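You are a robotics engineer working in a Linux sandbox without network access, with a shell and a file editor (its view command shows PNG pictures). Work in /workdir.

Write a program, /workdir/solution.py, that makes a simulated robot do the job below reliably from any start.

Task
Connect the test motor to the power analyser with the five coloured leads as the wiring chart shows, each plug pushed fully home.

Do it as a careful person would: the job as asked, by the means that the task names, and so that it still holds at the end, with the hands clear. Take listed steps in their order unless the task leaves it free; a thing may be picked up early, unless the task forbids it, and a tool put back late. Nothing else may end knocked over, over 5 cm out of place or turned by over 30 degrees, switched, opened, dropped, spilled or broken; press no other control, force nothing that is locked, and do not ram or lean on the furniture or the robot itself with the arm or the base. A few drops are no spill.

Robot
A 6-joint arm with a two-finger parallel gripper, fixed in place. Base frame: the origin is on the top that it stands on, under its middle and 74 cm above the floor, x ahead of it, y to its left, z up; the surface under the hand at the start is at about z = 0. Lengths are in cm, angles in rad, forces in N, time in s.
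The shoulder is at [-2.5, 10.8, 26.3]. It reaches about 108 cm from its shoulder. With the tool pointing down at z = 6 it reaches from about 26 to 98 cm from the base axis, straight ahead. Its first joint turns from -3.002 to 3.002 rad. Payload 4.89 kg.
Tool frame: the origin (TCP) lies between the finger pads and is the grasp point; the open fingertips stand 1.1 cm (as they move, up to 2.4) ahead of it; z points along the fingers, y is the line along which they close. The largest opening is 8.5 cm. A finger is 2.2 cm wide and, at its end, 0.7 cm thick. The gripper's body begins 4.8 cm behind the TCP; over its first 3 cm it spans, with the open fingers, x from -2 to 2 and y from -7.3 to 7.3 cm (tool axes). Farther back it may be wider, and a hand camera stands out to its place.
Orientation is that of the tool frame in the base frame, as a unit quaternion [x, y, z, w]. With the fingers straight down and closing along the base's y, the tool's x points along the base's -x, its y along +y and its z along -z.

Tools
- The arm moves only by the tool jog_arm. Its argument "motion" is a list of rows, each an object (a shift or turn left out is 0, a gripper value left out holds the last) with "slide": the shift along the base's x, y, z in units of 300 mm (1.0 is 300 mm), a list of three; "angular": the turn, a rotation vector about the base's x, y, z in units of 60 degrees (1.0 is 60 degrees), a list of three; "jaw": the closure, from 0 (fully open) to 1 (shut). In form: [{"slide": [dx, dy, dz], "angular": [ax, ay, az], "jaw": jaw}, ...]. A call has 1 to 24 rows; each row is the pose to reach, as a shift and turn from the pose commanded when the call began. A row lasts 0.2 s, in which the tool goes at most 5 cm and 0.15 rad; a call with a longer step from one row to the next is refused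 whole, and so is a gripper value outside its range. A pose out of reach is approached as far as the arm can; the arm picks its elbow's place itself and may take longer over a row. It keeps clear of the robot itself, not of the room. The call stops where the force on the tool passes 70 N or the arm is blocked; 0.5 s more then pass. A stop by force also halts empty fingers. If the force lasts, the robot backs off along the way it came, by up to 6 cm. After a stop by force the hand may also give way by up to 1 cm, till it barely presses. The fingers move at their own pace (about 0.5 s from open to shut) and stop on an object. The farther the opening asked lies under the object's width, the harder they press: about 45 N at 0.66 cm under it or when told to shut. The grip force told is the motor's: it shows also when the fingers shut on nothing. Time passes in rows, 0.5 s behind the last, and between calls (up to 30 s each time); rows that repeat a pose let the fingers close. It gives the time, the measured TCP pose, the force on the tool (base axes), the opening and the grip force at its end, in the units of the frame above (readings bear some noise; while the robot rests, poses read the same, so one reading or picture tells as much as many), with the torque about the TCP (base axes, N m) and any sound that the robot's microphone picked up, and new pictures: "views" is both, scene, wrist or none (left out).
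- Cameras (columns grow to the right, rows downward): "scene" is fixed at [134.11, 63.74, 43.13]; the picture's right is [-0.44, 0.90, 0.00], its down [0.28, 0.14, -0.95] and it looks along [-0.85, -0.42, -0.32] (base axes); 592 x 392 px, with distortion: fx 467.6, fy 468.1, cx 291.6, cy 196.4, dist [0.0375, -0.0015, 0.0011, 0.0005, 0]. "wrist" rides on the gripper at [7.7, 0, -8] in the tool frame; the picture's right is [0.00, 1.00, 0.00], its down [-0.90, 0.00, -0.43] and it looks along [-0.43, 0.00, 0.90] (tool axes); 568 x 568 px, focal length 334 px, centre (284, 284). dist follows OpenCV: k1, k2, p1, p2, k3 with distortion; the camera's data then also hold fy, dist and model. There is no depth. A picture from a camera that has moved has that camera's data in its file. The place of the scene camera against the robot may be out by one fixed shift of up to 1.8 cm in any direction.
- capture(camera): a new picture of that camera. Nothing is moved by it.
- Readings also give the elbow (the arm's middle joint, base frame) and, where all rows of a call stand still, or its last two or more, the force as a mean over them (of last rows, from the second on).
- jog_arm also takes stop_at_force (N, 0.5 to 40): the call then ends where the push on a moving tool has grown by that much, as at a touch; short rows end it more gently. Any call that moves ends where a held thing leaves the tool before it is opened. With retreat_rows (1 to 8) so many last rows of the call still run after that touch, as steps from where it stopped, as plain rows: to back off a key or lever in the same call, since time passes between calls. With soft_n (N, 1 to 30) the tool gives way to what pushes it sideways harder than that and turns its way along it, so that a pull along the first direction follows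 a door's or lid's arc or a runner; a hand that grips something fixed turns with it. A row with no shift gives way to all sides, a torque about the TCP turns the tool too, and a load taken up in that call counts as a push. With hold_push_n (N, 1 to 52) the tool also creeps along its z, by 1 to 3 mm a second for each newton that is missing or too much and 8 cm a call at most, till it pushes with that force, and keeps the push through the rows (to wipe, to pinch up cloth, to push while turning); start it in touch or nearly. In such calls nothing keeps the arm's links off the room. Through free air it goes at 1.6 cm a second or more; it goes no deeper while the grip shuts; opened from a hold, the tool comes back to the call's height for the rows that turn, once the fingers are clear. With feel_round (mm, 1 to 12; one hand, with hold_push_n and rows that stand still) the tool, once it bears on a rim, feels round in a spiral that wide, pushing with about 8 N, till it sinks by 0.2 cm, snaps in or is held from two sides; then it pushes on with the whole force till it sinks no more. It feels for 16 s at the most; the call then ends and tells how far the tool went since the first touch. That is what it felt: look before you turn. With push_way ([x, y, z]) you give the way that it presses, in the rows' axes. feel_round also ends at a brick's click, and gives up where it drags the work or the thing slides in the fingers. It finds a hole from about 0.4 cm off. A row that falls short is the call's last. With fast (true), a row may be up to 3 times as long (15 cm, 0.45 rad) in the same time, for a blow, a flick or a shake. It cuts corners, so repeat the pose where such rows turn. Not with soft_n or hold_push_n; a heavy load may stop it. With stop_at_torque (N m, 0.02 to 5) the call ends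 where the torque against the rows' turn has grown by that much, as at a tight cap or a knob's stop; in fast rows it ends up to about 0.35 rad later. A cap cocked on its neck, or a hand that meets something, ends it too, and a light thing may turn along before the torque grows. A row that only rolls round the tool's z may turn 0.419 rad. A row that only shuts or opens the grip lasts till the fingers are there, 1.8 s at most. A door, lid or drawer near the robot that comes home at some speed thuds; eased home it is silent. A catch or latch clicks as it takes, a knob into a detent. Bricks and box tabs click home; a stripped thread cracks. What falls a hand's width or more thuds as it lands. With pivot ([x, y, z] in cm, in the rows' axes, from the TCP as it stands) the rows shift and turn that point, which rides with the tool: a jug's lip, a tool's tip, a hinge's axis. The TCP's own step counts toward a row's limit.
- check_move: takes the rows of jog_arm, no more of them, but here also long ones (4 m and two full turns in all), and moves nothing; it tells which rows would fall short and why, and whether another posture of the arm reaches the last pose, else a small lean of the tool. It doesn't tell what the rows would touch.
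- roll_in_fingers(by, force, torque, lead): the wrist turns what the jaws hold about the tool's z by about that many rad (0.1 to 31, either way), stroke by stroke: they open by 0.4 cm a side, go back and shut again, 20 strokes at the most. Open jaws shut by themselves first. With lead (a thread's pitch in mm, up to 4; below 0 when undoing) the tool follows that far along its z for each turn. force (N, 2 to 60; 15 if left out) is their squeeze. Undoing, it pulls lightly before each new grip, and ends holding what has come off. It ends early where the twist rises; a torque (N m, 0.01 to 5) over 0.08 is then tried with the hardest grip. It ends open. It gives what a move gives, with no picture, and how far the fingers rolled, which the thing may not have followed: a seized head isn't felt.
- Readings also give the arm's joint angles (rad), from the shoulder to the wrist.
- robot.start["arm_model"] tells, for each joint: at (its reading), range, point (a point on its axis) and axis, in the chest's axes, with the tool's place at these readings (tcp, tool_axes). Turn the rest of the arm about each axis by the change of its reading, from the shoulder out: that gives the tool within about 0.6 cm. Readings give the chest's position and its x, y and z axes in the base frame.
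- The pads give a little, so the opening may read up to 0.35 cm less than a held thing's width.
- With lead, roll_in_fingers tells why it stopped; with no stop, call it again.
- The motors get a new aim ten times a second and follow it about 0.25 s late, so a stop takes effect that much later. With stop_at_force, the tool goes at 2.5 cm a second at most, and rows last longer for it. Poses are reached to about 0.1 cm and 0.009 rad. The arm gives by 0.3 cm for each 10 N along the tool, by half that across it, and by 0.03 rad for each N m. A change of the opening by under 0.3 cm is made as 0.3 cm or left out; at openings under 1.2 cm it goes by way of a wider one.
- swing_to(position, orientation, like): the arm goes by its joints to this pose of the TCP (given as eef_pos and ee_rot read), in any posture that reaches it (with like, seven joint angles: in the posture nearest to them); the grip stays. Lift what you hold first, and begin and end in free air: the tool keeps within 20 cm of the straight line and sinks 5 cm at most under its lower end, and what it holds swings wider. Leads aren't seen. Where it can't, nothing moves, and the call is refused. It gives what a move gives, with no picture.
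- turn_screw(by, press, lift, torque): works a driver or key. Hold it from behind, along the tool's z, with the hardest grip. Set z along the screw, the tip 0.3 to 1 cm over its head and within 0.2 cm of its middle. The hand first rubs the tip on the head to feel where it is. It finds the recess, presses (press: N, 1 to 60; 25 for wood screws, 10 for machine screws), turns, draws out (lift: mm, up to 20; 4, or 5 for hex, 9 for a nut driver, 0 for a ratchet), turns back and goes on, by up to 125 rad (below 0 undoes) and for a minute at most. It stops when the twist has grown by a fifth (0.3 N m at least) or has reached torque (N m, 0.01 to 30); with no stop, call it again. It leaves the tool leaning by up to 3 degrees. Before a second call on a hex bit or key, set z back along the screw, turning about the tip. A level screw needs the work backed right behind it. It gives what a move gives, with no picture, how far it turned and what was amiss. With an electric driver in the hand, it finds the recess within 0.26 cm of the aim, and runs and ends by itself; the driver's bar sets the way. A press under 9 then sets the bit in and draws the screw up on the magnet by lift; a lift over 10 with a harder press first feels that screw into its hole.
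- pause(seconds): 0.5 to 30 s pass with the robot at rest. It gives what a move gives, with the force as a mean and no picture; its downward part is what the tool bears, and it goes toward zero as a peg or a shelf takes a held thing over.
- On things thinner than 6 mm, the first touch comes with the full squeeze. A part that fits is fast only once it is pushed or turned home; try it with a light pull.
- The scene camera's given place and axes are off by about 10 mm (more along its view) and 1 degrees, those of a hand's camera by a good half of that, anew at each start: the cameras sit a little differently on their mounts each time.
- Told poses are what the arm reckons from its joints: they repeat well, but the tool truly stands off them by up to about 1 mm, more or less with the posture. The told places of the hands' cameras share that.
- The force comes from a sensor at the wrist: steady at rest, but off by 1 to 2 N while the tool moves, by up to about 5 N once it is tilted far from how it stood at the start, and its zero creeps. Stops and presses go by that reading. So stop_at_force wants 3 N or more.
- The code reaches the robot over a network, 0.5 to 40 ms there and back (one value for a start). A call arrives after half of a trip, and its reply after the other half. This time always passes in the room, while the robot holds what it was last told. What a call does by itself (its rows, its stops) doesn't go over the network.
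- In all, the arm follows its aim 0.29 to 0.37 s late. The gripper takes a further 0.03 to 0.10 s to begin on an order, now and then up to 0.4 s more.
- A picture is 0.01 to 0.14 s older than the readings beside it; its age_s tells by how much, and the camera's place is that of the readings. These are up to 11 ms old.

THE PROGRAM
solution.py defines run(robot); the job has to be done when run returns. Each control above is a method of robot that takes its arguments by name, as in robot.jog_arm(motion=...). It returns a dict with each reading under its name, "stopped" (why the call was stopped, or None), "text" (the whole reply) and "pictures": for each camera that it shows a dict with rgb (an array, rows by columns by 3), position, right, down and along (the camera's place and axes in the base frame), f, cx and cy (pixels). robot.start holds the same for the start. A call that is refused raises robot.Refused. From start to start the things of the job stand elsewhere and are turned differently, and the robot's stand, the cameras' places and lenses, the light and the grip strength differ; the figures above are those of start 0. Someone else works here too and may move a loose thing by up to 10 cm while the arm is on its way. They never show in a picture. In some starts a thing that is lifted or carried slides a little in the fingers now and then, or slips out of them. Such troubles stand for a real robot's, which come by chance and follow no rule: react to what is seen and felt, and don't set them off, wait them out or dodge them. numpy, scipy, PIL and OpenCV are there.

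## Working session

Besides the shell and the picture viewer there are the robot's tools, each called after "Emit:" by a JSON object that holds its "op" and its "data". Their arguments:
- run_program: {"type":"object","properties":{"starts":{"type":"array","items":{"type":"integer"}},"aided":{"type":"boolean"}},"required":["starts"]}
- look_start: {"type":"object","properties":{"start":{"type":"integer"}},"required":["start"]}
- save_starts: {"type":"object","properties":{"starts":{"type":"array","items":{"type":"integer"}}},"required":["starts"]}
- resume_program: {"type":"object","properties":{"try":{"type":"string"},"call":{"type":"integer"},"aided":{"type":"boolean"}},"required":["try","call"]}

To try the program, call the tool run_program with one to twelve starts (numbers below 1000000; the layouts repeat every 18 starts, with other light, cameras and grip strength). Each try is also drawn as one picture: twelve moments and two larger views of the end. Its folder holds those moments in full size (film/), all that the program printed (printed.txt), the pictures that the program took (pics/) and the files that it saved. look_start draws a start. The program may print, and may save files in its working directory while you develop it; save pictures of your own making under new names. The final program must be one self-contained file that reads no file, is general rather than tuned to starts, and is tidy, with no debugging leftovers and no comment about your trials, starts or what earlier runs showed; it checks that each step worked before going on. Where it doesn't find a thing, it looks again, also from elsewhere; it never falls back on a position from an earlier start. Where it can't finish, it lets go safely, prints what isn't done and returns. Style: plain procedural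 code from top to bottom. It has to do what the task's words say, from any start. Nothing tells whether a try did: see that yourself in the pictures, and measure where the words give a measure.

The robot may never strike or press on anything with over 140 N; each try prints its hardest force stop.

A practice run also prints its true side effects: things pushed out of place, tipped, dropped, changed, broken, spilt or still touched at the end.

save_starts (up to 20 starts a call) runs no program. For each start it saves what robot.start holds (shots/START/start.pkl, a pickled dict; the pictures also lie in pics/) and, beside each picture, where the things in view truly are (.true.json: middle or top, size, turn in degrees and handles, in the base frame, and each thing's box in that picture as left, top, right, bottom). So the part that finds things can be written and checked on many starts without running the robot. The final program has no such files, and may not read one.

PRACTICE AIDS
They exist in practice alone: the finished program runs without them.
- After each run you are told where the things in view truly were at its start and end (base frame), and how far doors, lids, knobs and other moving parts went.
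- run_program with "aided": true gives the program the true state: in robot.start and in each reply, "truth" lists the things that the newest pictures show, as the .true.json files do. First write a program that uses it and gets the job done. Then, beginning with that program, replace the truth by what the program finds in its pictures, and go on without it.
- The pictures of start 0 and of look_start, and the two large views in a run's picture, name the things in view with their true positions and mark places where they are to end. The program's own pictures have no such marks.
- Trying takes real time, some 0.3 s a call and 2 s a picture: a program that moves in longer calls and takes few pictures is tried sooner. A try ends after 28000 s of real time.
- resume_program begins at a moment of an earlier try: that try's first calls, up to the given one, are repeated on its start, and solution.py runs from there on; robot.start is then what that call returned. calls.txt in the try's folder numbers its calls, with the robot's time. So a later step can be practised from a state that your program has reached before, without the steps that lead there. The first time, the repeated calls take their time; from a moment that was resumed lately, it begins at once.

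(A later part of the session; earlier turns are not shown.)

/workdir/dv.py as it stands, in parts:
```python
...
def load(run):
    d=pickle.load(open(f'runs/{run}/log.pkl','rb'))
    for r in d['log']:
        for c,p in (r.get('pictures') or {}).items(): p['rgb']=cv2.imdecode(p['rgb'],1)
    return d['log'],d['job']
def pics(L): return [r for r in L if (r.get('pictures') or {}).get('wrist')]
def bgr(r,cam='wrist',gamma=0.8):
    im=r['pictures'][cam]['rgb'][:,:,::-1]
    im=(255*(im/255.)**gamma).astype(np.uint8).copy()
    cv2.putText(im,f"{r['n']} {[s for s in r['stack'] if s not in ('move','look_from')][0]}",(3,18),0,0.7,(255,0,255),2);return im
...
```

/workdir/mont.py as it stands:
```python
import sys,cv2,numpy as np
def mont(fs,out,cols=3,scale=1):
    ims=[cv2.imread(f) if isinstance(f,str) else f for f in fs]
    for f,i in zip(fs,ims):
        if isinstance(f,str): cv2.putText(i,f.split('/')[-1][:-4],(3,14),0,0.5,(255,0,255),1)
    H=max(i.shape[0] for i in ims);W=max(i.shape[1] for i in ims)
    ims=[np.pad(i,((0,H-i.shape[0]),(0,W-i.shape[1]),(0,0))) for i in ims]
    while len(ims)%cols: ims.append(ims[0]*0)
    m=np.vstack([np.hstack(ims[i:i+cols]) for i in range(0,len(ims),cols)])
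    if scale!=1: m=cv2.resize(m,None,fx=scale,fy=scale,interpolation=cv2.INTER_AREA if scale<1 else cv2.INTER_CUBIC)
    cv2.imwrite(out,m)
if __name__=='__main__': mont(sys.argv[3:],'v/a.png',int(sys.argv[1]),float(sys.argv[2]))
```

```bash
cd /workdir && cat src/d_panels.py src/e_bench.py src/f_grip.py
```

```text
# ---------------------------------------------------------------- seeing sockets

def ring_match(view, mount, centre, heading, reach):
    """Best fit of a socket's white ring within reach of a point on a panel: (score, point)."""
    per_cm, rightward = 20, direction(heading - np.pi / 2)
    half = int((reach + 1.15) * per_cm)
    steps = np.arange(-half, half + 1) / per_cm
    patch = sample(view["grey"], project(view, mount, centre + steps[None, :, None] * rightward + steps[:, None, None] * UP))
    radius = np.hypot(*np.meshgrid(*[np.arange(-23, 24) / per_cm] * 2))
    ring = ramp(radius, 0.38, 0.52) - 0.6 * ramp(radius, 0.83, 0.97) - 0.5 * ramp(radius, 0.3, 0.15)
    match = cv2.matchTemplate(patch, ring.astype(np.float32), cv2.TM_CCOEFF_NORMED, mask=(radius < 1.15).astype(np.float32))
    match = np.nan_to_num(match, nan=0, posinf=0, neginf=0)
    inner = match[1:-1, 1:-1]
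    i, j = np.add(np.unravel_index(inner.argmax(), inner.shape), 1)
    fine = [np.clip(0.5 * (a - c) / min(a - 2 * b + c, -1e-6), -1, 1) for a, b, c in (match[i - 1:i + 2, j], match[i, j - 1:j + 2])]
    rise, shift = (np.array([i, j]) + fine - (len(match) - 1) / 2) / per_cm
    return match[i, j], centre + shift * rightward + rise * UP


def row_sockets(row):
    """The five socket mouths, left to right, of a row [x, y, z, heading]."""
    return row[:3] + np.arange(-2, 3)[:, None] * SOCKET_PITCH * direction(row[3] - np.pi / 2)


def find_rows(view, mount, heading):
    """Rows of five sockets in a picture taken from roughly in front of them."""
    grey = np.log(view["grey"] + 10)
    holes = (cv2.GaussianBlur(grey, (0, 0), 4.0) - cv2.GaussianBlur(grey, (0, 0), 1.6)) * view["clear"]
    rings = []
    for point in on_level(view, mount, peaks(holes, 7, 0.05)[:900], SOCKET_HEIGHT):
        if np.linalg.norm(point - view["tcp"]) < 55:
            score, centre = ring_match(view, mount, point, heading, 0.25)
            if score > 0.62:
                rings.append((score, on_level(view, mount, project(view, mount, centre), SOCKET_HEIGHT)))
    points, rows = np.array([point for _, point in rings]), []
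    for i, j in np.ndindex(len(rings), len(rings)):
        span = points[j] - points[i]
        row = np.array([*(points[i] + points[j]) / 2, np.arctan2(span[1], span[0]) + np.pi / 2])
        if abs(np.linalg.norm(span) - 4 * SOCKET_PITCH) < 1.2 and np.cos(row[3] - heading) > 0.6:
            gaps = np.linalg.norm(row_sockets(row)[:, None] - points, axis=2)
            if np.sum(gaps.min(1) < 0.7) == 5:
                rows.append((sum(rings[k][0] for k in gaps.argmin(1)), row))
    kept = []
    for _, row in sorted(rows, key=lambda r: -r[0]):
        if all(np.linalg.norm(row[:3] - other[:3]) > 12 for other in kept):
            kept.append(row)
    return kept


def fit_rows(views, mount, rows, reach):
    """Fit the socket rows and the camera's mount to the rings in all these views together."""
    seen = []
    for view in views:
        for r, row in enumerate(rows):
            for k, socket in enumerate(row_sockets(row)):
                rim = project(view, mount, socket + np.array([[1, 1, 1], [-1, 1, -1], [1, -1, -1], [-1, -1, 1]]) * 0.7)
                if sample(view["clear"], rim).min() > 0.9:
                    score, centre = ring_match(view, mount, socket, row[3], reach)
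                    if score > 0.72:
                        seen.append((view, r, k, project(view, mount, centre)))

    def errors(x):
        sockets = [row_sockets(row) for row in x[6:].reshape(-1, 4)]
        misses = [project(view, x[:6], sockets[r][k]) - pixel for view, r, k, pixel in seen]
        return np.concatenate(misses + [x[:3] / 1.0, x[3:6] / 0.02, (x[8::4] - SOCKET_HEIGHT) / 0.03])

    fit = least_squares(errors, np.concatenate([mount, *rows]), loss="soft_l1", x_scale="jac")
    return fit.x[:6], list(fit.x[6:].reshape(-1, 4)), len(seen), np.sqrt(np.mean(fit.fun[:2 * len(seen)] ** 2))


def display_greenness(view, mount, row):
    """The analyser has a green display over its sockets; the motor has none."""
    r, g, b = sample(view["rgb"], project(view, mount, row_sockets(row) + 5.2 * UP)).T
    return np.median((g - b) / (g + 10) + (g - r) / (g + 10))


def guess_front(job, view):
    """Middle and mean heading of the plugs in a picture: the leads lie in front of the panels."""
    poses = np.array([pose for colour in CHART for score, pose in find_plugs(view, job["mount"], colour)[:2]
                      if score > 0.68 and has_pin(view, job["mount"], pose)])
    if len(poses) < 4:
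        return None
    mean = direction(poses[:, 3]).mean(0)
    return np.median(poses[:, :3], 0), np.arctan2(mean[1], mean[0])


def has_pin(view, mount, pose):
    axis = direction(pose[3], pose[4])
    spots = pose[:3] + np.linspace(2.2, 3.1, 4)[:, None, None] * axis + np.linspace(-0.25, 0.25, 5)[:, None] * direction(pose[3] + np.pi / 2)
    r, g, b = np.moveaxis(sample(view["rgb"], project(view, mount, spots)), -1, 0)
    beside = pose[:3] + 2.8 * axis + np.array([[-1.0], [-0.8], [0.8], [1.0]]) * direction(pose[3] + np.pi / 2)
    r0, g0, b0 = np.median(sample(view["rgb"], project(view, mount, beside)), 0)
    warmth = (np.minimum(r, 1.25 * g) - b) / (r + 12) - (min(r0, 1.25 * g0) - b0) / (r0 + 12)
    return np.mean(warmth.max(1)) > 0.04


def find_panels(job):
    """Find both socket rows and calibrate the hand camera on them."""
    move(job, [into_reach(job, raised(job["pose"], 52))], opening=8.5)
    for over in ([55, 0], [55, 25], [55, -25], [75, 0], [40, 0]):
        front = guess_front(job, look_from(job, into_reach(job, [*over, 52, 0, -0.2])))
        if front is None:
            continue
        front = guess_front(job, look_from(job, into_reach(job, facing_pose(*front, 0, 50, -0.1)))) or front
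        middle, heading = front
        for aside, back in ((0, 12), (9, 12), (-9, 12), (0, 18), (0, 5)):
            view = look_from(job, facing_pose(middle + aside * direction(heading - np.pi / 2), heading, back, 26, 0.45))
            rows = find_rows(view, job["mount"], heading)[:2]
            if len(rows) == 2 and calibrate(job, view, rows):
                return True
            if rows:
                heading = rows[0][3]
        move(job, [into_reach(job, raised(job["pose"], 52))])
    return False


def calibrate(job, first, rows):
    rows.sort(key=lambda row: display_greenness(first, job["mount"], row))
    views = [first]
    mount, rows, _, _ = fit_rows(views, job["mount"], rows, 0.6)
    for row, other in (rows, rows[::-1]):
        inward = np.sign((other - row)[:3] @ direction(row[3] + np.pi / 2))
        for turn, back, height, lean in ((0.8, 12, 14, 0.1), (0, 7, 8, 0.17), (0, 14, 10, 0.6), (-0.8, 12, 12, 0.35)):
            point = row[:3] - 3 * abs(turn) * direction(row[3])
            views.append(look_from(job, facing_pose(point, row[3] + inward * turn, back, height, lean)))
        mount, rows, _, _ = fit_rows(views, mount, rows, 1.0)
    mount, rows, count, error = fit_rows(views, mount, rows, 0.3)
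    note(job, "calib", mount.round(3), np.round(rows, 3).tolist(), count, round(error, 2))  # DEV
    if count < 25 or error > 1.5:
        return False
    job["mount"], job["rows"] = mount, rows
    job["sockets"] = {label: (socket, row[3]) for row, labels in zip(rows, (MOTOR_LABELS, ANALYSER_LABELS))
                      for label, socket in zip(labels, row_sockets(row))}
    job["origin"] = (rows[0][:3] + rows[1][:3]) / 2 * [1, 1, 0]
    job["heading"], job["out"] = rows[0][3], -direction(rows[0][3])
    along = direction(rows[0][3] + np.pi / 2)
    job["along"] = along * np.sign(along @ (job["origin"] - job["shoulder"]))
    return True


# ---------------------------------------------------------------- room on the bench

def bench_point(job, along, out, height=0.0):
    """A point given by its place along the panels, away from the robot, and out in front of them."""
    along, out, height = (np.asarray(v, float)[..., None] for v in (along, out, height))
    return job["origin"] + along * job["along"] + out * job["out"] + height * UP


def bench_place(job, points):
    return (points - job["origin"]) @ np.column_stack([job["along"], job["out"], UP])


def clearance(job, points):
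    """Distance of each point from the devices, the seated plugs and the robot's stand."""
    motor, analyser = (bench_place(job, row[:3])[0] for row in job["rows"])
    stand = bench_place(job, job["shoulder"])
    boxes = [(analyser, -9, 10.2, 9, 13.2), (motor, -3, 9.7, 3, 9.2), (motor, -13, 12, 9.5, 14.2),
             (stand[0], stand[1], 12, 12, 11), (stand[0], stand[1], 8, 8, 35)]
    boxes += [(bench_place(job, job["sockets"][label][0])[0], 2.4, 0.7, 2.4, 5.3) for label in job["seated"]]
    boxes = np.array(boxes)
    beyond = np.abs(bench_place(job, points)[..., None, :] - boxes[:, [0, 1, 0]] * [1, 1, 0]) - boxes[:, 2:]
    return np.linalg.norm(np.maximum(beyond, 0), axis=-1).min(-1)


def hand_fits(job, pose):
    points = pose[:3] + HAND_POINTS @ tool_axes(*pose[3:]).T
    return (reach_error(job, pose) == 0 and reach_error(job, raised(pose, TRAVEL_HEIGHT)) < 3
            and clearance(job, points).min() > 0.7)


def in_sight(job, view, points):
    """Whether nothing fixed stands at these points or between them and the camera."""
    place = camera(view, job["mount"])[0]
    rays = points[..., None, :] + (place - points)[..., None, :] * np.linspace(0, 0.4, 9)[:, None]
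    return clearance(job, rays).min(-1) > 0.3


def cover(job, view, points, colours=CHART):
    """How much of a lead in one of these colours the picture shows at each point."""
    mask = np.max([colour_mask(view, colour) for colour in colours], 0) * view["clear"]
    return sample(mask, project(view, job["mount"], points))


def strip(places, headings, lengthwise, sideways, height):
    """A grid of points laid out along each heading at each place: [places, lengthwise, sideways, 3]."""
    ahead, aside = (direction(headings + turn)[:, None, None] for turn in (0, np.pi / 2))
    level = places * [1, 1, 0] + height * UP
    return level[:, None, None] + lengthwise[:, None, None] * ahead + sideways[:, None] * aside


def clutter(job, view, plug, shift):
    """How much cable lies where the fingers would close on a plug, and how much lies across it."""
    place, heading = plug[None, :3] + shift * direction(plug[3]), plug[None, 3]
    lengthwise, beside = np.linspace(-1.3, 1.3, 14), np.linspace(1.0, 2.1, 6)
    sight = unit(camera(view, job["mount"])[0] - plug[:3])
    beside = beside + 0.5 * abs(sight @ direction(plug[3] + np.pi / 2))
    sides = cover(job, view, strip(place, heading, lengthwise, np.concatenate([-beside, beside]), 0.4))
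    return np.sort(sides.ravel())[-8:].mean()


def crossed(job, view, colour, plug, shift):
    """Whether another lead lies over the part of a plug that the fingers would take."""
    spots = strip(plug[None, :3] + shift * direction(plug[3]), plug[None, 3],
                  np.linspace(-1.2, 1.2, 25), np.linspace(-0.3, 0.3, 5), 1.3)
    other = cover(job, view, spots, [c for c in CHART if c != colour]) - cover(job, view, spots, [colour])
    return other.mean(-1).max() > 0.4


def free_room(job, views, colours, spots):
    """Distance of each spot from the nearest lead in these colours."""
    along, out = np.meshgrid(np.arange(-50, 50, 0.2), np.arange(-4, 32, 0.2))
    points = bench_point(job, along, out, 0.3)
    taken = np.max([cover(job, view, points, colours) for view in views], 0)
    taken = cv2.GaussianBlur(taken, (0, 0), 1.0) > 0.3
    room = cv2.distanceTransform((~taken).astype(np.uint8), cv2.DIST_L2, 3) * 0.2
    return sample(room, (bench_place(job, spots)[..., :2] - [-50, -4]) / 0.2)


def room_for_plug(job, views, colours, spots, heading):
    """The least room beside plugs lying at these spots, and along the first stretch of their cable."""
    line = spots[:, None] + np.linspace(-4, 3, 8)[:, None] * direction(heading)
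    return free_room(job, views, colours, line).min(1)


def survey(job):
    """Pictures from high above that together show all the bench in front of the panels."""
    stops = [bench_point(job, along, 14) for along in (-18, 16)]
    stops.sort(key=lambda stop: np.linalg.norm(stop[:2] - job["pose"][:2]))
    return [look_down(job, stop, job["heading"], 40) for stop in stops]


def loose_plugs(job, views, colour):
    """The plugs of a lead that lie on the bench, as (view, pose), the clearest first."""
    found = []
    for view in views:
        for score, pose in find_plugs(view, job["mount"], colour):
            along, out, _ = bench_place(job, pose[:3])
            if score > 0.6 and abs(along) < 55 and -20 < out < 40 and in_sight(job, view, pose[:3]):
                slant = unit(camera(view, job["mount"])[0] - pose[:3])[2]
                found.append((score + 0.3 * slant + 0.2 * has_pin(view, job["mount"], pose), view, pose))
    kept = []
    for _, view, pose in sorted(found, key=lambda f: -f[0]):
        if all(np.linalg.norm(pose[:3] - other[:3]) > 1.2 for _, other in kept):
            kept.append((view, pose))
    return kept[:len(open_ends(job, colour))]


def open_ends(job, colour):
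    """The sockets that a lead has still to go into, the one nearer the robot first."""
    labels = [label for label in CHART[colour] if label not in job["seated"]]
    return sorted(labels, key=lambda label: job["sockets"][label][0] @ job["along"])


# ---------------------------------------------------------------- taking a plug

def tips_height(lean):
    """Height of the TCP at which the fingertips touch the bench."""
    return FINGER_END * np.cos(lean) + 1.1 * abs(np.sin(lean))


def plan_grip(job, view, colour, plug):
    """The best hand pose for taking a plug and its cost, or None if it can't be taken as it lies."""
    plans = []
    for shift in (-0.3, -0.7, 0.1):
        if crossed(job, view, colour, plug, shift):
            continue
        mess = clutter(job, view, plug, shift)
        for lean in (LEAN, 0.45, 0.6):
            height = tips_height(lean) + (0.42 if mess > 0.3 else 0.08)
            pose = facing_pose(plug[:3], plug[3], (height - LYING_HEIGHT) * np.tan(lean) - shift, height, lean)
            if hand_fits(job, pose):
                plans.append((2 * ramp(mess, 0.2, 0.6) + 0.5 * abs(shift + 0.3) + 2 * (lean - LEAN), pose))
                break
    return min(plans, key=lambda plan: plan[0], default=None)


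def come_down(job, pose):
    """Lower the open fingers to a pose near the bench; tells whether nothing was in their way."""
    if not move(job, [into_reach(job, raised(pose, TRAVEL_HEIGHT)), raised(pose, 12), raised(pose, 7)], opening=OPENING):
        return False
    move(job, [raised(pose, pose[2] + 0.9)], stop_at_force=6)
    if not job["reply"]["stopped"]:
        move(job, [pose], step=0.3, settle=1, stop_at_force=4)
    note(job, "down", (job["pose"] - pose).round(2))  # DEV
    return job["pose"][2] < pose[2] + 0.25


def let_go(job):
    move(job, [job["pose"]], opening=OPENING, settle=1)
    move(job, [raised(job["pose"], job["pose"][2] + 5)])


def holding(job):
    return 1.1 < job["reply"]["width"] < 1.48


def take_plug(job, colour, plug):
    """Look closely at a plug and grip it.  Returns how it sits in the hand, or why it wasn't taken."""
    view = look_down(job, plug[:3], plug[3], TRAVEL_HEIGHT)
    near = [pose for _, pose in loose_plugs(job, [view], colour) if np.linalg.norm(pose[:3] - plug[:3]) < 2]
    note(job, "close", colour, plug.round(2), np.round(near, 2))  # DEV
    if not near:
        return "gone"
    plug = near[0]
    plan = plan_grip(job, view, colour, plug)
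    note(job, "plan", plan, clutter(job, view, plug, -0.3))  # DEV
    if plan is None:
        return "blocked"
    if come_down(job, plan[1]):
        move(job, [raised(job["pose"], job["pose"][2] + 0.05 * bool(job["reply"]["stopped"]))], opening=0, settle=2)
        note(job, "shut")  # DEV
        if holding(job) and not job["reply"]["stopped"]:
            middle = (plug[:3] - job["pose"][:3]) @ job["axes"] * [1, 0, 1]
            return {"middle": middle, "lean": job["pose"][4], "doubt": 1 + 2 * (plan[0] > 1)}
    let_go(job)
    return "blocked"
```

```bash
cd /workdir && cat src/g_insert.py src/h_carry.py src/m_main.py src/z_dev.py build.sh
```

```text
# ---------------------------------------------------------------- plugging in

def held_axis(lean):
    """Direction in the tool frame of a held pin that is level when the fingers lean this much."""
    return np.array([-np.cos(lean), 0, np.sin(lean)])


def pin_tip(grip):
    return grip["middle"] + (BODY_HALF + PIN_LENGTH) * held_axis(grip["lean"])


def pin_marks(job, view, grip):
    """Pixels at which a held pin comes out from behind the plug's body, and at which it ends."""
    axis, top = held_axis(grip["lean"]), held_axis(grip["lean"] - np.pi / 2)
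    marks = np.array([grip["middle"] + BODY_HALF * axis + LYING_HEIGHT * top, pin_tip(grip) + PIN_RADIUS * top])
    return project(view, job["mount"], view["tcp"] + marks @ view["tool"].T)


def see_pin(job, view, colour, grip):
    """Find the held brass pin: (row where it begins, row where it ends, column), or None."""
    column, row = pin_marks(job, view, grip)[1]
    rows, columns = row + np.arange(-55, 45, 0.5), column + np.arange(-16, 16.1, 0.5)
    r, g, b = cv2.split(sample(view["rgb"], np.stack(np.meshgrid(columns, rows), -1)))
    brass = np.clip((np.minimum(r, 1.25 * g) - b) / (r + 12), 0, 0.6)
    offsets = np.abs(np.arange(-20, 21) / 2)
    shape = (offsets <= 3) / np.sum(offsets <= 3) - (offsets >= 6.5) / np.sum(offsets >= 6.5)
    lines = cv2.filter2D(brass, -1, shape[None])[:, 20:-20]
    level = cv2.blur(lines, (1, 13)).max()
    if level < 0.1:
        return None
    sums = np.cumsum(lines - level / 2, 0)
    gains = sums - np.minimum.accumulate(sums, 0)
    end, best = np.unravel_index(gains.argmax(), gains.shape)
    begin = sums[:end + 1, best].argmin()
    return rows[begin] + 0.25 + 1.5 * (colour == "yellow"), rows[end] + 0.25, columns[best + 20]


def fit_grip(job, view, grip, seen, touch=None):
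    """Correct how the plug sits in the hand by the seen pin and, after a miss, by where it met the panel."""
    def changed(x):
        return {**grip, "middle": grip["middle"] + x[:3], "lean": grip["lean"] + x[3]}

    def errors(x):
        begin, end = pin_marks(job, view, changed(x))
        misses = [(end[1] - seen[1]) / 0.7, (end[1] - begin[1] - seen[1] + seen[0]) / 1.0, (end[0] - seen[2]) / 0.7]
        if touch is not None:
            misses.append((pin_tip(changed(x)) @ touch[0] - touch[1]) / 0.06)
        surprise = (x / (np.array([0.12, 0.1, 0.08, 0.03]) * grip["doubt"])) ** 2
        return np.concatenate([misses, np.sign(x) * np.sqrt(4 * np.sqrt(1 + surprise / 2) - 4)])

    return changed(least_squares(errors, np.full(4, 1e-3)).x)


def pin_pose(job, label, grip, depth):
    """The hand pose that holds the pin level and this deep in a socket."""
    socket, heading = job["sockets"][label]
    place = socket + depth * direction(heading) - tool_axes(heading, grip["lean"]) @ pin_tip(grip)
    return np.array([*place, heading, grip["lean"]])


def pin_depth(job, label, grip):
    socket, heading = job["sockets"][label]
    return (job["pose"][:3] + job["axes"] @ pin_tip(grip) - socket) @ direction(heading)


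def push_home(job, label, grip):
    """Push the plug on in small steps until it snaps in, then take the load off."""
    forward = direction(job["sockets"][label][1])
    rest, snapped, pushed = job["reply"]["ft_force"], False, 0
    shifts = [2.0 - pin_depth(job, label, grip)] + [0.3] * 7
    for shift in shifts:
        rows = int(np.ceil(abs(shift) / 0.35))
        motion = [{"slide": (forward * shift * min(i + 1, rows) / rows / 30).tolist()} for i in range(rows + 1)]
        take_reading(job, job["robot"].jog_arm(motion=motion))
        pushed = -np.array(job["reply"]["ft_force"]) @ forward
        snapped = snapped or "snap" in job["reply"]["text"]
        note(job, "push", round(pin_depth(job, label, grip), 2), snapped)  # DEV
        if job["reply"]["stopped"] or pushed > 48 or (snapped and pushed > 20):
            break
    take_reading(job, job["robot"].jog_arm(motion=[{"slide": (-forward * max(pushed, 0) / 70 / 30).tolist()}]))
    note(job, "ease", round(pin_depth(job, label, grip), 2))  # DEV
    return snapped


def insert(job, colour, label, grip):
    """Line the held plug up with a socket and push it home."""
    view = look_from(job, pin_pose(job, label, grip, -1.5))
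    seen = see_pin(job, view, colour, grip) if holding(job) else None
    note(job, "pin", colour, label, seen, pin_marks(job, view, grip).round(1).tolist(), grip)  # DEV
    if seen is None:
        return False
    aim = fit_grip(job, view, grip, seen)
    for rise in (0, 0, 0.25, -0.25):
        note(job, "aim", (aim["middle"] - grip["middle"]).round(2), round(aim["lean"] - grip["lean"], 3), rise)  # DEV
        if not 0.08 < aim["lean"] < 0.75:
            return False
        offset = [0, 0, rise, 0, 0]
        move(job, [pin_pose(job, label, aim, -0.7) + offset], step=1.0, settle=1)
        move(job, [pin_pose(job, label, aim, 0.9) + offset], step=0.25, stop_at_force=11)
        note(job, "in", round(pin_depth(job, label, aim), 2))  # DEV
        if pin_depth(job, label, aim) > 0.65 and push_home(job, label, aim):
            return True
        socket, heading = job["sockets"][label]
        touch = direction(heading) @ job["axes"], (socket - job["pose"][:3]) @ direction(heading) + 0.05
        back = job["pose"] - [*(direction(heading) * (max(pin_depth(job, label, aim), 0) + 1.5)), 0, 0]
        view = look_from(job, back)
        seen = see_pin(job, view, colour, grip) if holding(job) else None
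        note(job, "pin", colour, label, seen, pin_marks(job, view, grip).round(1).tolist(), grip)  # DEV
        if seen is None:
            return False
        aim = fit_grip(job, view, {**grip, "doubt": 3}, seen, touch)
    return False


# ---------------------------------------------------------------- carrying and laying leads

def hang_pose(job, spot, height):
    """The hand pose from which a lifted lead's free plug hangs over a spot."""
    heading = np.arctan2(job["along"][1], job["along"][0])
    return facing_pose(spot, heading, -2.5, height, HANG_LEAN)


def landing_spot(job, views, colour, label):
    """A free spot for a lead's second plug, a cable's length beyond the first socket."""
    start = bench_place(job, job["sockets"][label][0])[0]
    beyond, out = (grid.ravel() for grid in np.meshgrid(np.arange(14, 33), np.arange(12, 22)))
    spots = bench_point(job, start + beyond, out)
    heading = np.arctan2(job["along"][1], job["along"][0])
    room = room_for_plug(job, views, [c for c in CHART if c != colour], spots - 3 * job["along"], heading)
    scores = np.minimum(room, 6) - 0.12 * np.abs(beyond + out - 43) - 0.6 * np.maximum(np.hypot(beyond, out) - 35, 0)
    scores -= 0.05 * np.abs(out - 19) + np.array([reach_error(job, hang_pose(job, spot, HANG_HEIGHT)) for spot in spots])
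    note(job, "spot", spots[scores.argmax()].round(1), room[scores.argmax()].round(1))  # DEV
    return spots[scores.argmax()]


def over_socket(job, label, grip):
    return raised(pin_pose(job, label, grip, -3.5), 10.5)


def lift_and_lay(job, spot, label, grip):
    """Lift a whole lead clear of the others, set its free plug down at the spot and bring the held one to its socket."""
    along, out, _ = bench_place(job, job["pose"][:3])
    start = into_reach(job, raised(job["pose"], 9))
    top = into_reach(job, hang_pose(job, bench_point(job, along, np.clip(out + 3, 14, 21)), HANG_HEIGHT))
    clear = into_reach(job, [*bench_point(job, along, max(out, 10), TRAVEL_HEIGHT), *job["pose"][3:]])
    if not (move(job, [start, clear, top], stop_at_force=9) and holding(job)):
        return False
    note(job, "top"); peek(job)  # DEV
    if not (move(job, [hang_pose(job, spot, HANG_HEIGHT)], gentle=True) and holding(job)):
        return False
    note(job, "over"); peek(job)  # DEV
    end = over_socket(job, label, grip)
    run_in = bench_place(job, spot)[1] - bench_place(job, end[:3])[1]
    run_along = (spot - end[:3]) @ job["along"]
    corner = end + [*(0.8 * run_in * job["out"][:2] + 0.15 * run_along * job["along"][:2]), 0, 0, 0]
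    corner[2] = end[2] + (44 - end[2]) * run_in / (run_in + run_along)
    return move(job, [hang_pose(job, spot, 46), into_reach(job, corner), end], step=2.2) and holding(job)


def carry_across(job, label, grip):
    """Bring the second plug of a lead to its socket, low and without pulling at the first."""
    end = over_socket(job, label, grip)
    along, out, _ = bench_place(job, job["pose"][:3])
    path = [raised(job["pose"], 8), [*bench_point(job, along, max(out, 12), 11), *job["pose"][3:]],
            end + [*(3 * job["out"]), 0, 0], end]
    return move(job, path, stop_at_force=9) and holding(job)


def set_down(job, views, colour):
    """Lay what the fingers hold on the nearest free spot in front of the panels."""
    if job["reply"]["width"] > 0.15:
        here = bench_place(job, job["pose"][:3])
        along, out = (grid.ravel() for grid in np.meshgrid(here[0] + np.arange(-12, 13), np.arange(12, 22)))
        spots = bench_point(job, along, out)
        room = room_for_plug(job, views, [c for c in CHART if c != colour], spots, job["heading"])
        scores = np.minimum(room, 4) - 0.1 * np.hypot(along - here[0], out - here[1])
        for label in set(CHART[colour]) & job["seated"]:
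            scores -= np.maximum(np.linalg.norm(spots - job["sockets"][label][0], axis=1) - 32, 0)
        pose = into_reach(job, facing_pose(spots[scores.argmax()], job["heading"], 0, tips_height(LEAN) + 0.5, LEAN))
        move(job, [raised(pose, max(job["pose"][2] / 2, 9)), pose], stop_at_force=12)
        note(job, "set down", pose.round(1))  # DEV
    let_go(job)


def pinch_places(job, view, colour):
    """Places where a lead's cable lies clear of all others, as rows of [x, y, z, heading]."""
    mask = cv2.GaussianBlur(colour_mask(view, colour) * view["clear"], (0, 0), 1.2)
    rows, cols = np.nonzero(mask > 0.3)
    points = on_level(view, job["mount"], np.column_stack([cols, rows]), 0.25)
    along, out, _ = bench_place(job, points).T
    points = points[(np.abs(along) < 55) & (out > -20) & (out < 27)]
    points = points[np.unique(np.round(points / 0.25), axis=0, return_index=True)[1]][:4000]
    if len(points) == 0:
        return np.zeros((0, 4))
    points = points[in_sight(job, view, points)]
    turns, lengthwise, beside = np.radians(np.arange(0, 180, 10)), np.linspace(-1.4, 1.4, 9), np.linspace(0.7, 2.1, 6)
    places = []
    for turn in turns if len(points) else []:
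        headings = np.full(len(points), turn)
        line = cover(job, view, strip(points, headings, lengthwise, np.zeros(1), 0.25)[:, :, 0], [colour]).mean(1)
        grid = strip(points, headings, lengthwise, np.concatenate([-beside, beside]), 0.25)
        mess = np.sort(cover(job, view, grid.reshape(len(points), -1, 3)), 1)[:, -4:].mean(1)
        places += [(score, *point, turn) for score, point in zip(line - mess, points) if score > 0.4]
    kept = []
    for _, *place in sorted(places, reverse=True):
        if all(np.hypot(place[0] - other[0], place[1] - other[1]) > 1.5 for other in kept):
            kept.append(place)
    return np.reshape(kept, (-1, 4))


def pinch_pose(job, place):
    """A hand pose that takes the cable at this place, or None."""
    for lean in (0.0, 0.3):
        for heading in sorted((place[3], place[3] + np.pi), key=lambda h: -np.cos(h - job["heading"])):
            pose = facing_pose(place[:3], heading, FINGER_END * np.sin(lean) - 0.8 * (lean > 0), tips_height(lean) - 0.05, lean)
            if hand_fits(job, pose) and abs(wrap(wrist_heading(job, pose) - heading)) < 0.1:
                return pose
    return None


def drag_out(job, views, colour, plugs):
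    """Take a lead by its cable and draw a plug that can't be gripped out to a free spot."""
    anchors = np.array([plug[:3] - 4 * direction(plug[3]) for plug in plugs] or [bench_point(job, 0, 15)])
    places = np.concatenate([pinch_places(job, view, colour) for view in views])
    costs = np.linalg.norm(places[:, None, :3] - anchors, axis=2).min(1)
    costs += 2 * np.maximum(9 - bench_place(job, places[:, :3])[:, 1], 0) + 8 * tried_near(job, places[:, :3])
    place = next((place for place in places[np.argsort(costs)] if pinch_pose(job, place) is not None), None)
    note(job, "drag", colour, len(places), place)  # DEV
    if place is None:
        return
    job["tried"].append(place[:3])
    close = pinch_places(job, look_down(job, place[:3], pinch_pose(job, place)[3], TRAVEL_HEIGHT), colour)
    close = close[np.argsort(np.linalg.norm(close[:, :3] - place[:3], axis=1))][:5]
    pose = next((pose for pose in (pinch_pose(job, place) for place in close) if pose is not None), None)
    if pose is None:
        return
    if come_down(job, pose):
        move(job, [raised(job["pose"], job["pose"][2] + 0.04)], opening=0, settle=2)
        note(job, "pinched")  # DEV
    if 0.08 < job["reply"]["width"] < 0.55:
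        plug = min(plugs, key=lambda p: np.linalg.norm(p[:2] - pose[:2])) if plugs else np.array([*pose[:2], 0, pose[3], 0])
        along, out = (grid.ravel() for grid in np.meshgrid(np.arange(-30, 26), np.arange(13, 22)))
        spots = bench_point(job, along, out)
        shifts = (spots - plug[:3]) * [1, 1, 0]
        scores = np.minimum(room_for_plug(job, views, [c for c in CHART if c != colour], spots, plug[3]), 3.5)
        scores -= 0.1 * np.abs(np.linalg.norm(shifts, axis=1) - 6) + 0.1 * np.maximum(shifts @ direction(plug[3]), 0)
        scores -= np.maximum(36 - np.linalg.norm(spots[:, :2] - job["shoulder"][:2], axis=1), 0)
        scores -= 0.5 * np.maximum(bench_place(job, pose[:3] + shifts)[:, 1] - 27, 0)
        for label in set(CHART[colour]) & job["seated"]:
            scores -= np.maximum(np.linalg.norm(spots - job["sockets"][label][0], axis=1) - 32, 0)
        goal = into_reach(job, pose + [*shifts[scores.argmax()], 0, 0])
        back = into_reach(job, pose - [*(3 * direction(plug[3])[:2]), -1, 0, 0])
        note(job, "drag to", spots[scores.argmax()].round(1), goal.round(1))  # DEV
        move(job, [back, raised((back + goal) / 2, 8), raised(goal, 6), raised(goal, pose[2] + 0.6)], stop_at_force=9)
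    let_go(job)


def tried_near(job, points):
    """How often the fingers have already had no luck at each of these points."""
    return sum((np.linalg.norm(points[..., :2] - spot[:2], axis=-1) < 2.0) * 1 for spot in job["tried"])


# ---------------------------------------------------------------- the job

def choose_lead(job, views):
    """The lead to work on next, its loose plugs, and the one to take (None if none can be taken)."""
    choices = []
    for rank, colour in enumerate(("red", "yellow", "green", "black", "blue")):
        if not open_ends(job, colour):
            continue
        found = loose_plugs(job, views, colour)
        plugs = [plug for _, plug in found]
        urge = 0.3 * rank - 6 * (len(open_ends(job, colour)) == 1) + 1.5 * job["setbacks"][colour]
        choices.append((urge + 4, colour, plugs, None))
        for view, plug in found:
            plan = plan_grip(job, view, colour, plug)
            note(job, "option", colour, plug.round(1), plan and round(plan[0], 2))  # DEV
            if plan is not None:
                choices.append((urge + plan[0] + 4.5 * tried_near(job, plug[:3]), colour, plugs, plug))
    return min(choices, key=lambda choice: choice[0])[1:]


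def connect_end(job, views, colour, plug):
    """Take a loose plug to the next open socket of its lead; tells whether it went home."""
    ends = open_ends(job, colour)
    grip = take_plug(job, colour, plug)
    if grip == "blocked":
        job["tried"].append(plug[:3])
    if grip in ("blocked", "gone"):
        return False
    if len(ends) == 2:
        arrived = lift_and_lay(job, landing_spot(job, views, colour, ends[0]), ends[0], grip)
    else:
        arrived = carry_across(job, ends[0], grip)
    note(job, "arrived", arrived); peek(job)  # DEV
    if arrived and insert(job, colour, ends[0], grip):
        job["seated"].add(ends[0])
        job["tried"].clear()
        let_go(job)
        return True
    set_down(job, views, colour)
    return False


def connect_leads(job):
    for _ in range(24):
        if len(job["seated"]) == 10:
            break
        views = survey(job)
        colour, plugs, plug = choose_lead(job, views)
        note(job, "ROUND", colour, plug, sorted(job["seated"]))  # DEV
        if plug is None:
            drag_out(job, views, colour, plugs)
        if plug is None or not connect_end(job, views, colour, plug):
            job["setbacks"][colour] += 1
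        else:
            job["setbacks"][colour] = 0


def run(robot):
    shoulder = np.add(robot.start["chest position"], robot.start["arm_model"]["point"][0])
    job = {"robot": robot, "shoulder": shoulder, "mount": np.zeros(6), "seated": set(), "tried": [],
           "setbacks": dict.fromkeys(CHART, 0)}
    globals()["JOB"] = job  # DEV
    take_reading(job, robot.start)
    if not find_panels(job):
        print("Not done: the sockets of the motor and the analyser were not found.")
        return
    connect_leads(job)
    for row in job["rows"]:
        look_down(job, row[:3] + 5 * job["out"], row[3], TRAVEL_HEIGHT)
    survey(job)
    print("seated", len(job["seated"]), job["reply"]["time_s"])

import pickle as _pk
_run = run
class _Rec:
    def __init__(s, robot):
        s._r = robot; s.start = robot.start; s.Refused = robot.Refused; s.log = []; s.n = 0
    def __getattr__(s, name):
        f = getattr(s._r, name)
        def call(**kw):
            import sys
            r = f(**kw)
            if name != "check_move": s.n += 1
            fr = sys._getframe(1); st = []
            while fr and len(st) < 4:
                st.append(fr.f_code.co_name); fr = fr.f_back
            d = {k: v for k, v in r.items()}
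            d["call"] = (name, kw); d["n"] = s.n; d["stack"] = st
            if d.get("pictures"):
                d["pictures"] = {c: {**p, "rgb": cv2.imencode(".png", p["rgb"])[1]} for c, p in d["pictures"].items()}
            s.log.append(d)
            return r
        return call
def run(robot):
    rec = _Rec(robot)
    globals()["REC"] = rec
    try:
        _run(rec)
    finally:
        j = {k: v for k, v in globals().get("JOB", {}).items() if k not in ("robot", "reply", "views")}
        _pk.dump({"log": rec.log, "job": j}, open("log.pkl", "wb"))
def note(job, *words):
    r = job["reply"]
    with open("notes.txt", "a") as f, np.printoptions(suppress=True, precision=2, linewidth=250):
        heard = r["text"].split("heard")[1:]
        print(f"[{REC.n} t{r['time_s']:.0f}]", *words, "|", np.round(r["eef_pos"], 1), np.round(r["ft_force"], 0), r["width"], (r["stopped"] or "")[:50], *[h[:30].strip() for h in heard], file=f)
def peek(job):
    job["robot"].capture(camera="scene")
cd /workdir; cat src/[a-y]_*.py src/z_dev.py > solution.py; python3 -m py_compile solution.py
```

```bash
cd /workdir && cat src/e_main.py; cat dv.py nt.sh rng.sh vm.py ev_pin.py ev_plugs.py; ls runs; ls runs/008_* | head -40; nproc
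```

```text
def run(robot):
    job = {"robot": robot, "mount": np.zeros(6), "axis": np.array(robot.start["arm_model"]["point"][0][:2]),'done':{}}
    globals()["JOB"] = job
    take_reading(job, robot.start)
    def chk(p):
        p=np.array(p,float);p[3]=wrist_heading(job,p,p[3])
        rows=[]
        for s in (0.5,1):
            q=job['pose']+(p-job['pose'])*s
            if s<1: q[:2]=p[:2]+6*unit(p[:2]-job['axis'])
            rows.append({"slide": ((q[:3] - job["pose"][:3]) / 30).tolist(),
                   "angular": (Rotation.from_matrix(tool_axes(*q[3:]) @ job["axes"].T).as_rotvec() * 3 / np.pi).tolist()})
        return robot.check_move(motion=rows)
    out=open('chk.txt','w')
    for a in (0.4,0.9,1.2):
        for r in (15,17,19,21,23,25,27,30):
            for h in (-1.57,-2.1,-1.0):
                p=[6+r*np.cos(a),r*np.sin(a),2.6,h,0.17]
                c=chk(p);print(a,r,h,np.round(p[:2],1),{k:v for k,v in c.items() if k!='pictures'},file=out)
    for p in ([80,35,52,0.2,0.17],[80,35,52,0.2,0.6],[90,35,52,0.2,0.9],[95,35,52,0.2,0.9],[94,30,2.6,-1.57,0.17],[97,30,2.6,-1.57,0.17]):
        print(p,chk(p),file=out)
    out.close()
    robot.capture(camera='scene')
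    look_from(job,[30,25,30,-2.4,0.0],opening=8.5)
    look_from(job,[32,12,30,-2.4,0.0],opening=8.5)
    look_from(job,[30,25,14,-2.2,0.5],opening=8.5)
import pickle,cv2,numpy as np,sys,glob,time,json
from mont import mont
np.set_printoptions(suppress=True,linewidth=200,precision=2)
def load(run):
    d=pickle.load(open(f'runs/{run}/log.pkl','rb'))
    for r in d['log']:
        for c,p in (r.get('pictures') or {}).items(): p['rgb']=cv2.imdecode(p['rgb'],1)
    return d['log'],d['job']
def pics(L): return [r for r in L if (r.get('pictures') or {}).get('wrist')]
def bgr(r,cam='wrist',gamma=0.8):
    im=r['pictures'][cam]['rgb'][:,:,::-1]
    im=(255*(im/255.)**gamma).astype(np.uint8).copy()
    cv2.putText(im,f"{r['n']} {[s for s in r['stack'] if s not in ('move','look_from')][0]}",(3,18),0,0.7,(255,0,255),2);return im
def lib():
    return ''.join(open(f).read() for f in sorted(glob.glob('src/[a-y]_*.py')))
def note(job,*w): print(*w)
def peek(job): pass
def things(r):
    t=r.get('truth') or []
    return t['things'] if isinstance(t,dict) else t
# nt.sh run pattern
grep -E "$2" runs/$1/notes.txt | sed -e 's/np.float64//g; s/array//g; s/  */ /g' | cut -c1-${3:-170}
# rng.sh run from to
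awk -v a=$2 -v b=$3 '{n=substr($1,2)+0; if($1 ~ /^\[[0-9]+$/ && n>=a && n<=b) print}' runs/$1/notes.txt | grep -v option | sed -e 's/np.float64//g; s/array//g; s/  */ /g; s/{.middle.*}//' | cut -c1-${4:-190}
from dv import *
exec(lib())
ims=[]
cols={'yellow':(0,255,255),'red':(0,0,255),'green':(0,255,0),'blue':(255,80,0),'black':(255,255,255)}
for a in sys.argv[1:]:
    run,ns=a.split(':');L,J=load(run)
    for r in pics(L):
        if str(r['n']) in ns.split(','):
            v=make_view(r);m=sum(colour_mask(v,c)[...,None]*np.array(k) for c,k in cols.items())
            ims.append(np.vstack([bgr(r)[:320],np.clip(m[:320],0,255).astype(np.uint8)]))
mont(ims,'v/a.png',min(len(ims),3),1)
from dv import *
exec(lib())
ims=[];out=[]
runs=[d.split('/')[1] for p in sys.argv[1:] for d in sorted(glob.glob('runs/'+p))]
for run in runs:
    L,J=load(run);job=dict(J)
    for r in pics(L):
        if 'insert' in r['stack'] and 1.1<r['width']<1.5:
            v=make_view(r);pl=[x for x in things(r) if 'plug' in x['name']]
            x=min(pl,key=lambda x:np.linalg.norm(np.array(x['centre'])-v['tcp']+[0,0,2]))
            colour=x['name'].split()[0]
            lean=np.arcsin(v['tool'][:,2]@direction(job['heading']))
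            grip={'middle':np.array([0.93,0,-2.05])@tool_axes(0,0.3),'lean':0.3,'doubt':1}
            seen=see_pin(job,v,colour,grip);m=pin_marks(job,v,grip)
            c=m[1].astype(int);im=cv2.resize(bgr(r)[c[1]-40:c[1]+25,c[0]-20:c[0]+21],None,fx=3,fy=3,interpolation=cv2.INTER_CUBIC)
            if seen:
                for y in seen[:2]:
                    yy=int((y-c[1]+40.5)*3);cv2.line(im,(0,yy),(30,yy),(255,0,255),1)
                out.append((colour,seen[0]-m[0][1],seen[1]-m[1][1],seen[2]-m[1][0],x.get('tilt')))
            cv2.putText(im,f"{run.split('start')[1]}:{r['n']} t{x.get('tilt')}",(2,10),0,0.4,(255,255,255),1)
            ims.append((colour,im))
for c in CHART:
    a=np.array([o[1:4] for o in out if o[0]==c]);print(c,len(a),'median',np.median(a,0),'mad',1.48*np.median(abs(a-np.median(a,0)),0),'len',np.median(a[:,1]-a[:,0]).round(2),(1.48*np.median(abs(a[:,1]-a[:,0]-np.median(a[:,1]-a[:,0])))).round(2))
ims.sort(key=lambda i:i[0]);mont([i[1] for i in ims][:90],'v/a.png',15,1)
from dv import *
exec(lib())
import collections
from multiprocessing import Pool
cv2.setNumThreads(1)
def one(run):
    L,J=load(run);job=dict(J,seated=set());out=[]
    P=[r for r in pics(L) if 'look_down' in r['stack'] and things(r)]
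    for k,r in enumerate(P):
        v=make_view(r)
        job['seated']|={l for l,(p,h) in job['sockets'].items() for x in things(r) if 'plug' in x['name'] and np.linalg.norm(x['centre']-p)<1.8}
        for colour in COLS if k%STEP==0 else []:
            T=[np.array(x['centre']) for x in things(r) if x['name']==colour+' plug' and x['centre'][2]<1.6]
            F=[(s,p) for s,p in find_plugs(v,job['mount'],colour) if in_sight(job,v,p[:3]) and abs(bench_place(job,p[:3])[0])<55 and -20<bench_place(job,p[:3])[1]<40]
            kind='close' if r['eef_pos'][2]<30 else 'far'
            used=set()
            for t in T:
                px=project(v,job['mount'],t)
                m=[(s,p,i) for i,(s,p) in enumerate(F) if np.linalg.norm((p[:3]+0.5*direction(p[3])-t)[:2])<0.7]
                used|={i for i,(s,p) in enumerate(F) if np.linalg.norm((p[:3]-t)[:2])<2}
                mg=3.5*v['f']/(r['eef_pos'][2]+8)
                if mg<px[0]<568-mg and mg<px[1]<308-mg:
                    out.append((run,r['n'],colour,kind,'T',m[0][0] if m else 0,np.linalg.norm((m[0][1][:3]+0.5*direction(m[0][1][3])-t)[:2]) if m else 9,has_pin(v,job['mount'],m[0][1]) if m else False))
            for i,(s,p) in enumerate(F):
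                if i not in used: out.append((run,r['n'],colour,kind,'F',s,bench_place(job,p[:3])[:2].round(0).tolist(),has_pin(v,job['mount'],p)))
    return out
STEP=int(sys.argv[1]);COLS=sys.argv[2].split(',') if sys.argv[2]!='all' else list(CHART)
runs=[d.split('/')[1] for p in sys.argv[3:] for d in sorted(glob.glob('runs/'+p))]
R=sum(Pool(2).map(one,runs),[])
for c in COLS:
    for k in ('far','close'):
        T=[x for x in R if x[2:5]==(c,k,'T')];F=[x for x in R if x[2:5]==(c,k,'F')]
        if not T: continue
        print(c,k,len(T),'score',np.percentile([x[5] for x in T],[0,2,10,50]),'err',np.percentile([x[6] for x in T],[50,90]),'pin',round(np.mean([x[7] for x in T]),2),
          '\n   low',[(x[0][2:].replace('_start','/'),x[1],round(float(x[5]),2)) for x in sorted(T,key=lambda x:x[5])[:5] if x[5]<0.66],
          '\n   false',len([x for x in F if x[5]>0.6]),[(x[0][2:].replace('_start','/'),x[1],round(float(x[5]),2),x[6],int(x[7])) for x in sorted(F,key=lambda x:-x[5])[:4] if x[5]>0.55])
002_start9
003_start0
004_start0
004_start1
004_start2
004_start3
004_start4
004_start5
004_start6
004_start7
004_start8
005_start0
006_start0
006_start10
006_start15
006_start9
007_start17
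007_start7
008_start0
008_start15
008_start17
008_start5
008_start7
008_start9
runs/008_start0:
calls.txt
film
film.png
log.pkl
notes.txt
pics
printed.txt
solution.py

runs/008_start15:
calls.txt
film
film.png
log.pkl
notes.txt
pics
printed.txt
solution.py

runs/008_start17:
calls.txt
film
film.png
log.pkl
notes.txt
pics
printed.txt
solution.py

runs/008_start5:
calls.txt
film
film.png
log.pkl
notes.txt
pics
printed.txt
solution.py

2
```

View /workdir/start0/pics/000_scene.png

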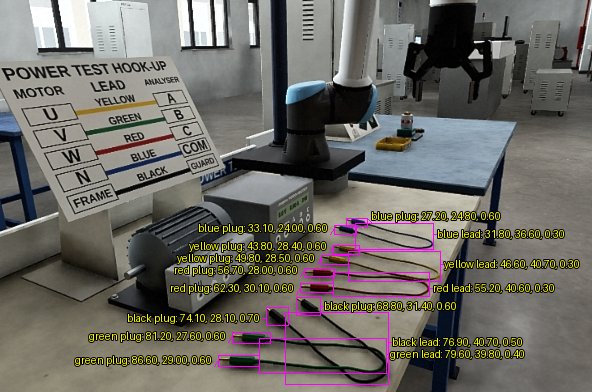

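```bash
cd /workdir && rm src/e_main.py && cat > /tmp/a.py <<'E'
from dv import *
ims=[]
for run in ('008_start0','008_start9','008_start17'):
    L,J=load(run);P=pics(L)
    ims+=[bgr(r)[:330] for r in P[-4:-2]]
    print(run,[r['n'] for r in P[-4:]],sorted(J['seated']))
mont(ims,'v/a.png',2,1)
E
python3 /tmp/a.py 2>&1 || PYTHONPATH=. python3 /tmp/a.py
```

```text
008_start0 [221, 222, 223, 224] ['A', 'B', 'C', 'COM', 'FRAME', 'GUARD', 'N', 'U', 'V', 'W']
008_start9 [305, 306, 307, 308] ['A', 'B', 'C', 'COM', 'FRAME', 'N', 'U', 'V', 'W']
008_start17 [277, 278, 279, 280] ['A', 'B', 'C', 'COM', 'FRAME', 'GUARD', 'N', 'U', 'V', 'W']
```

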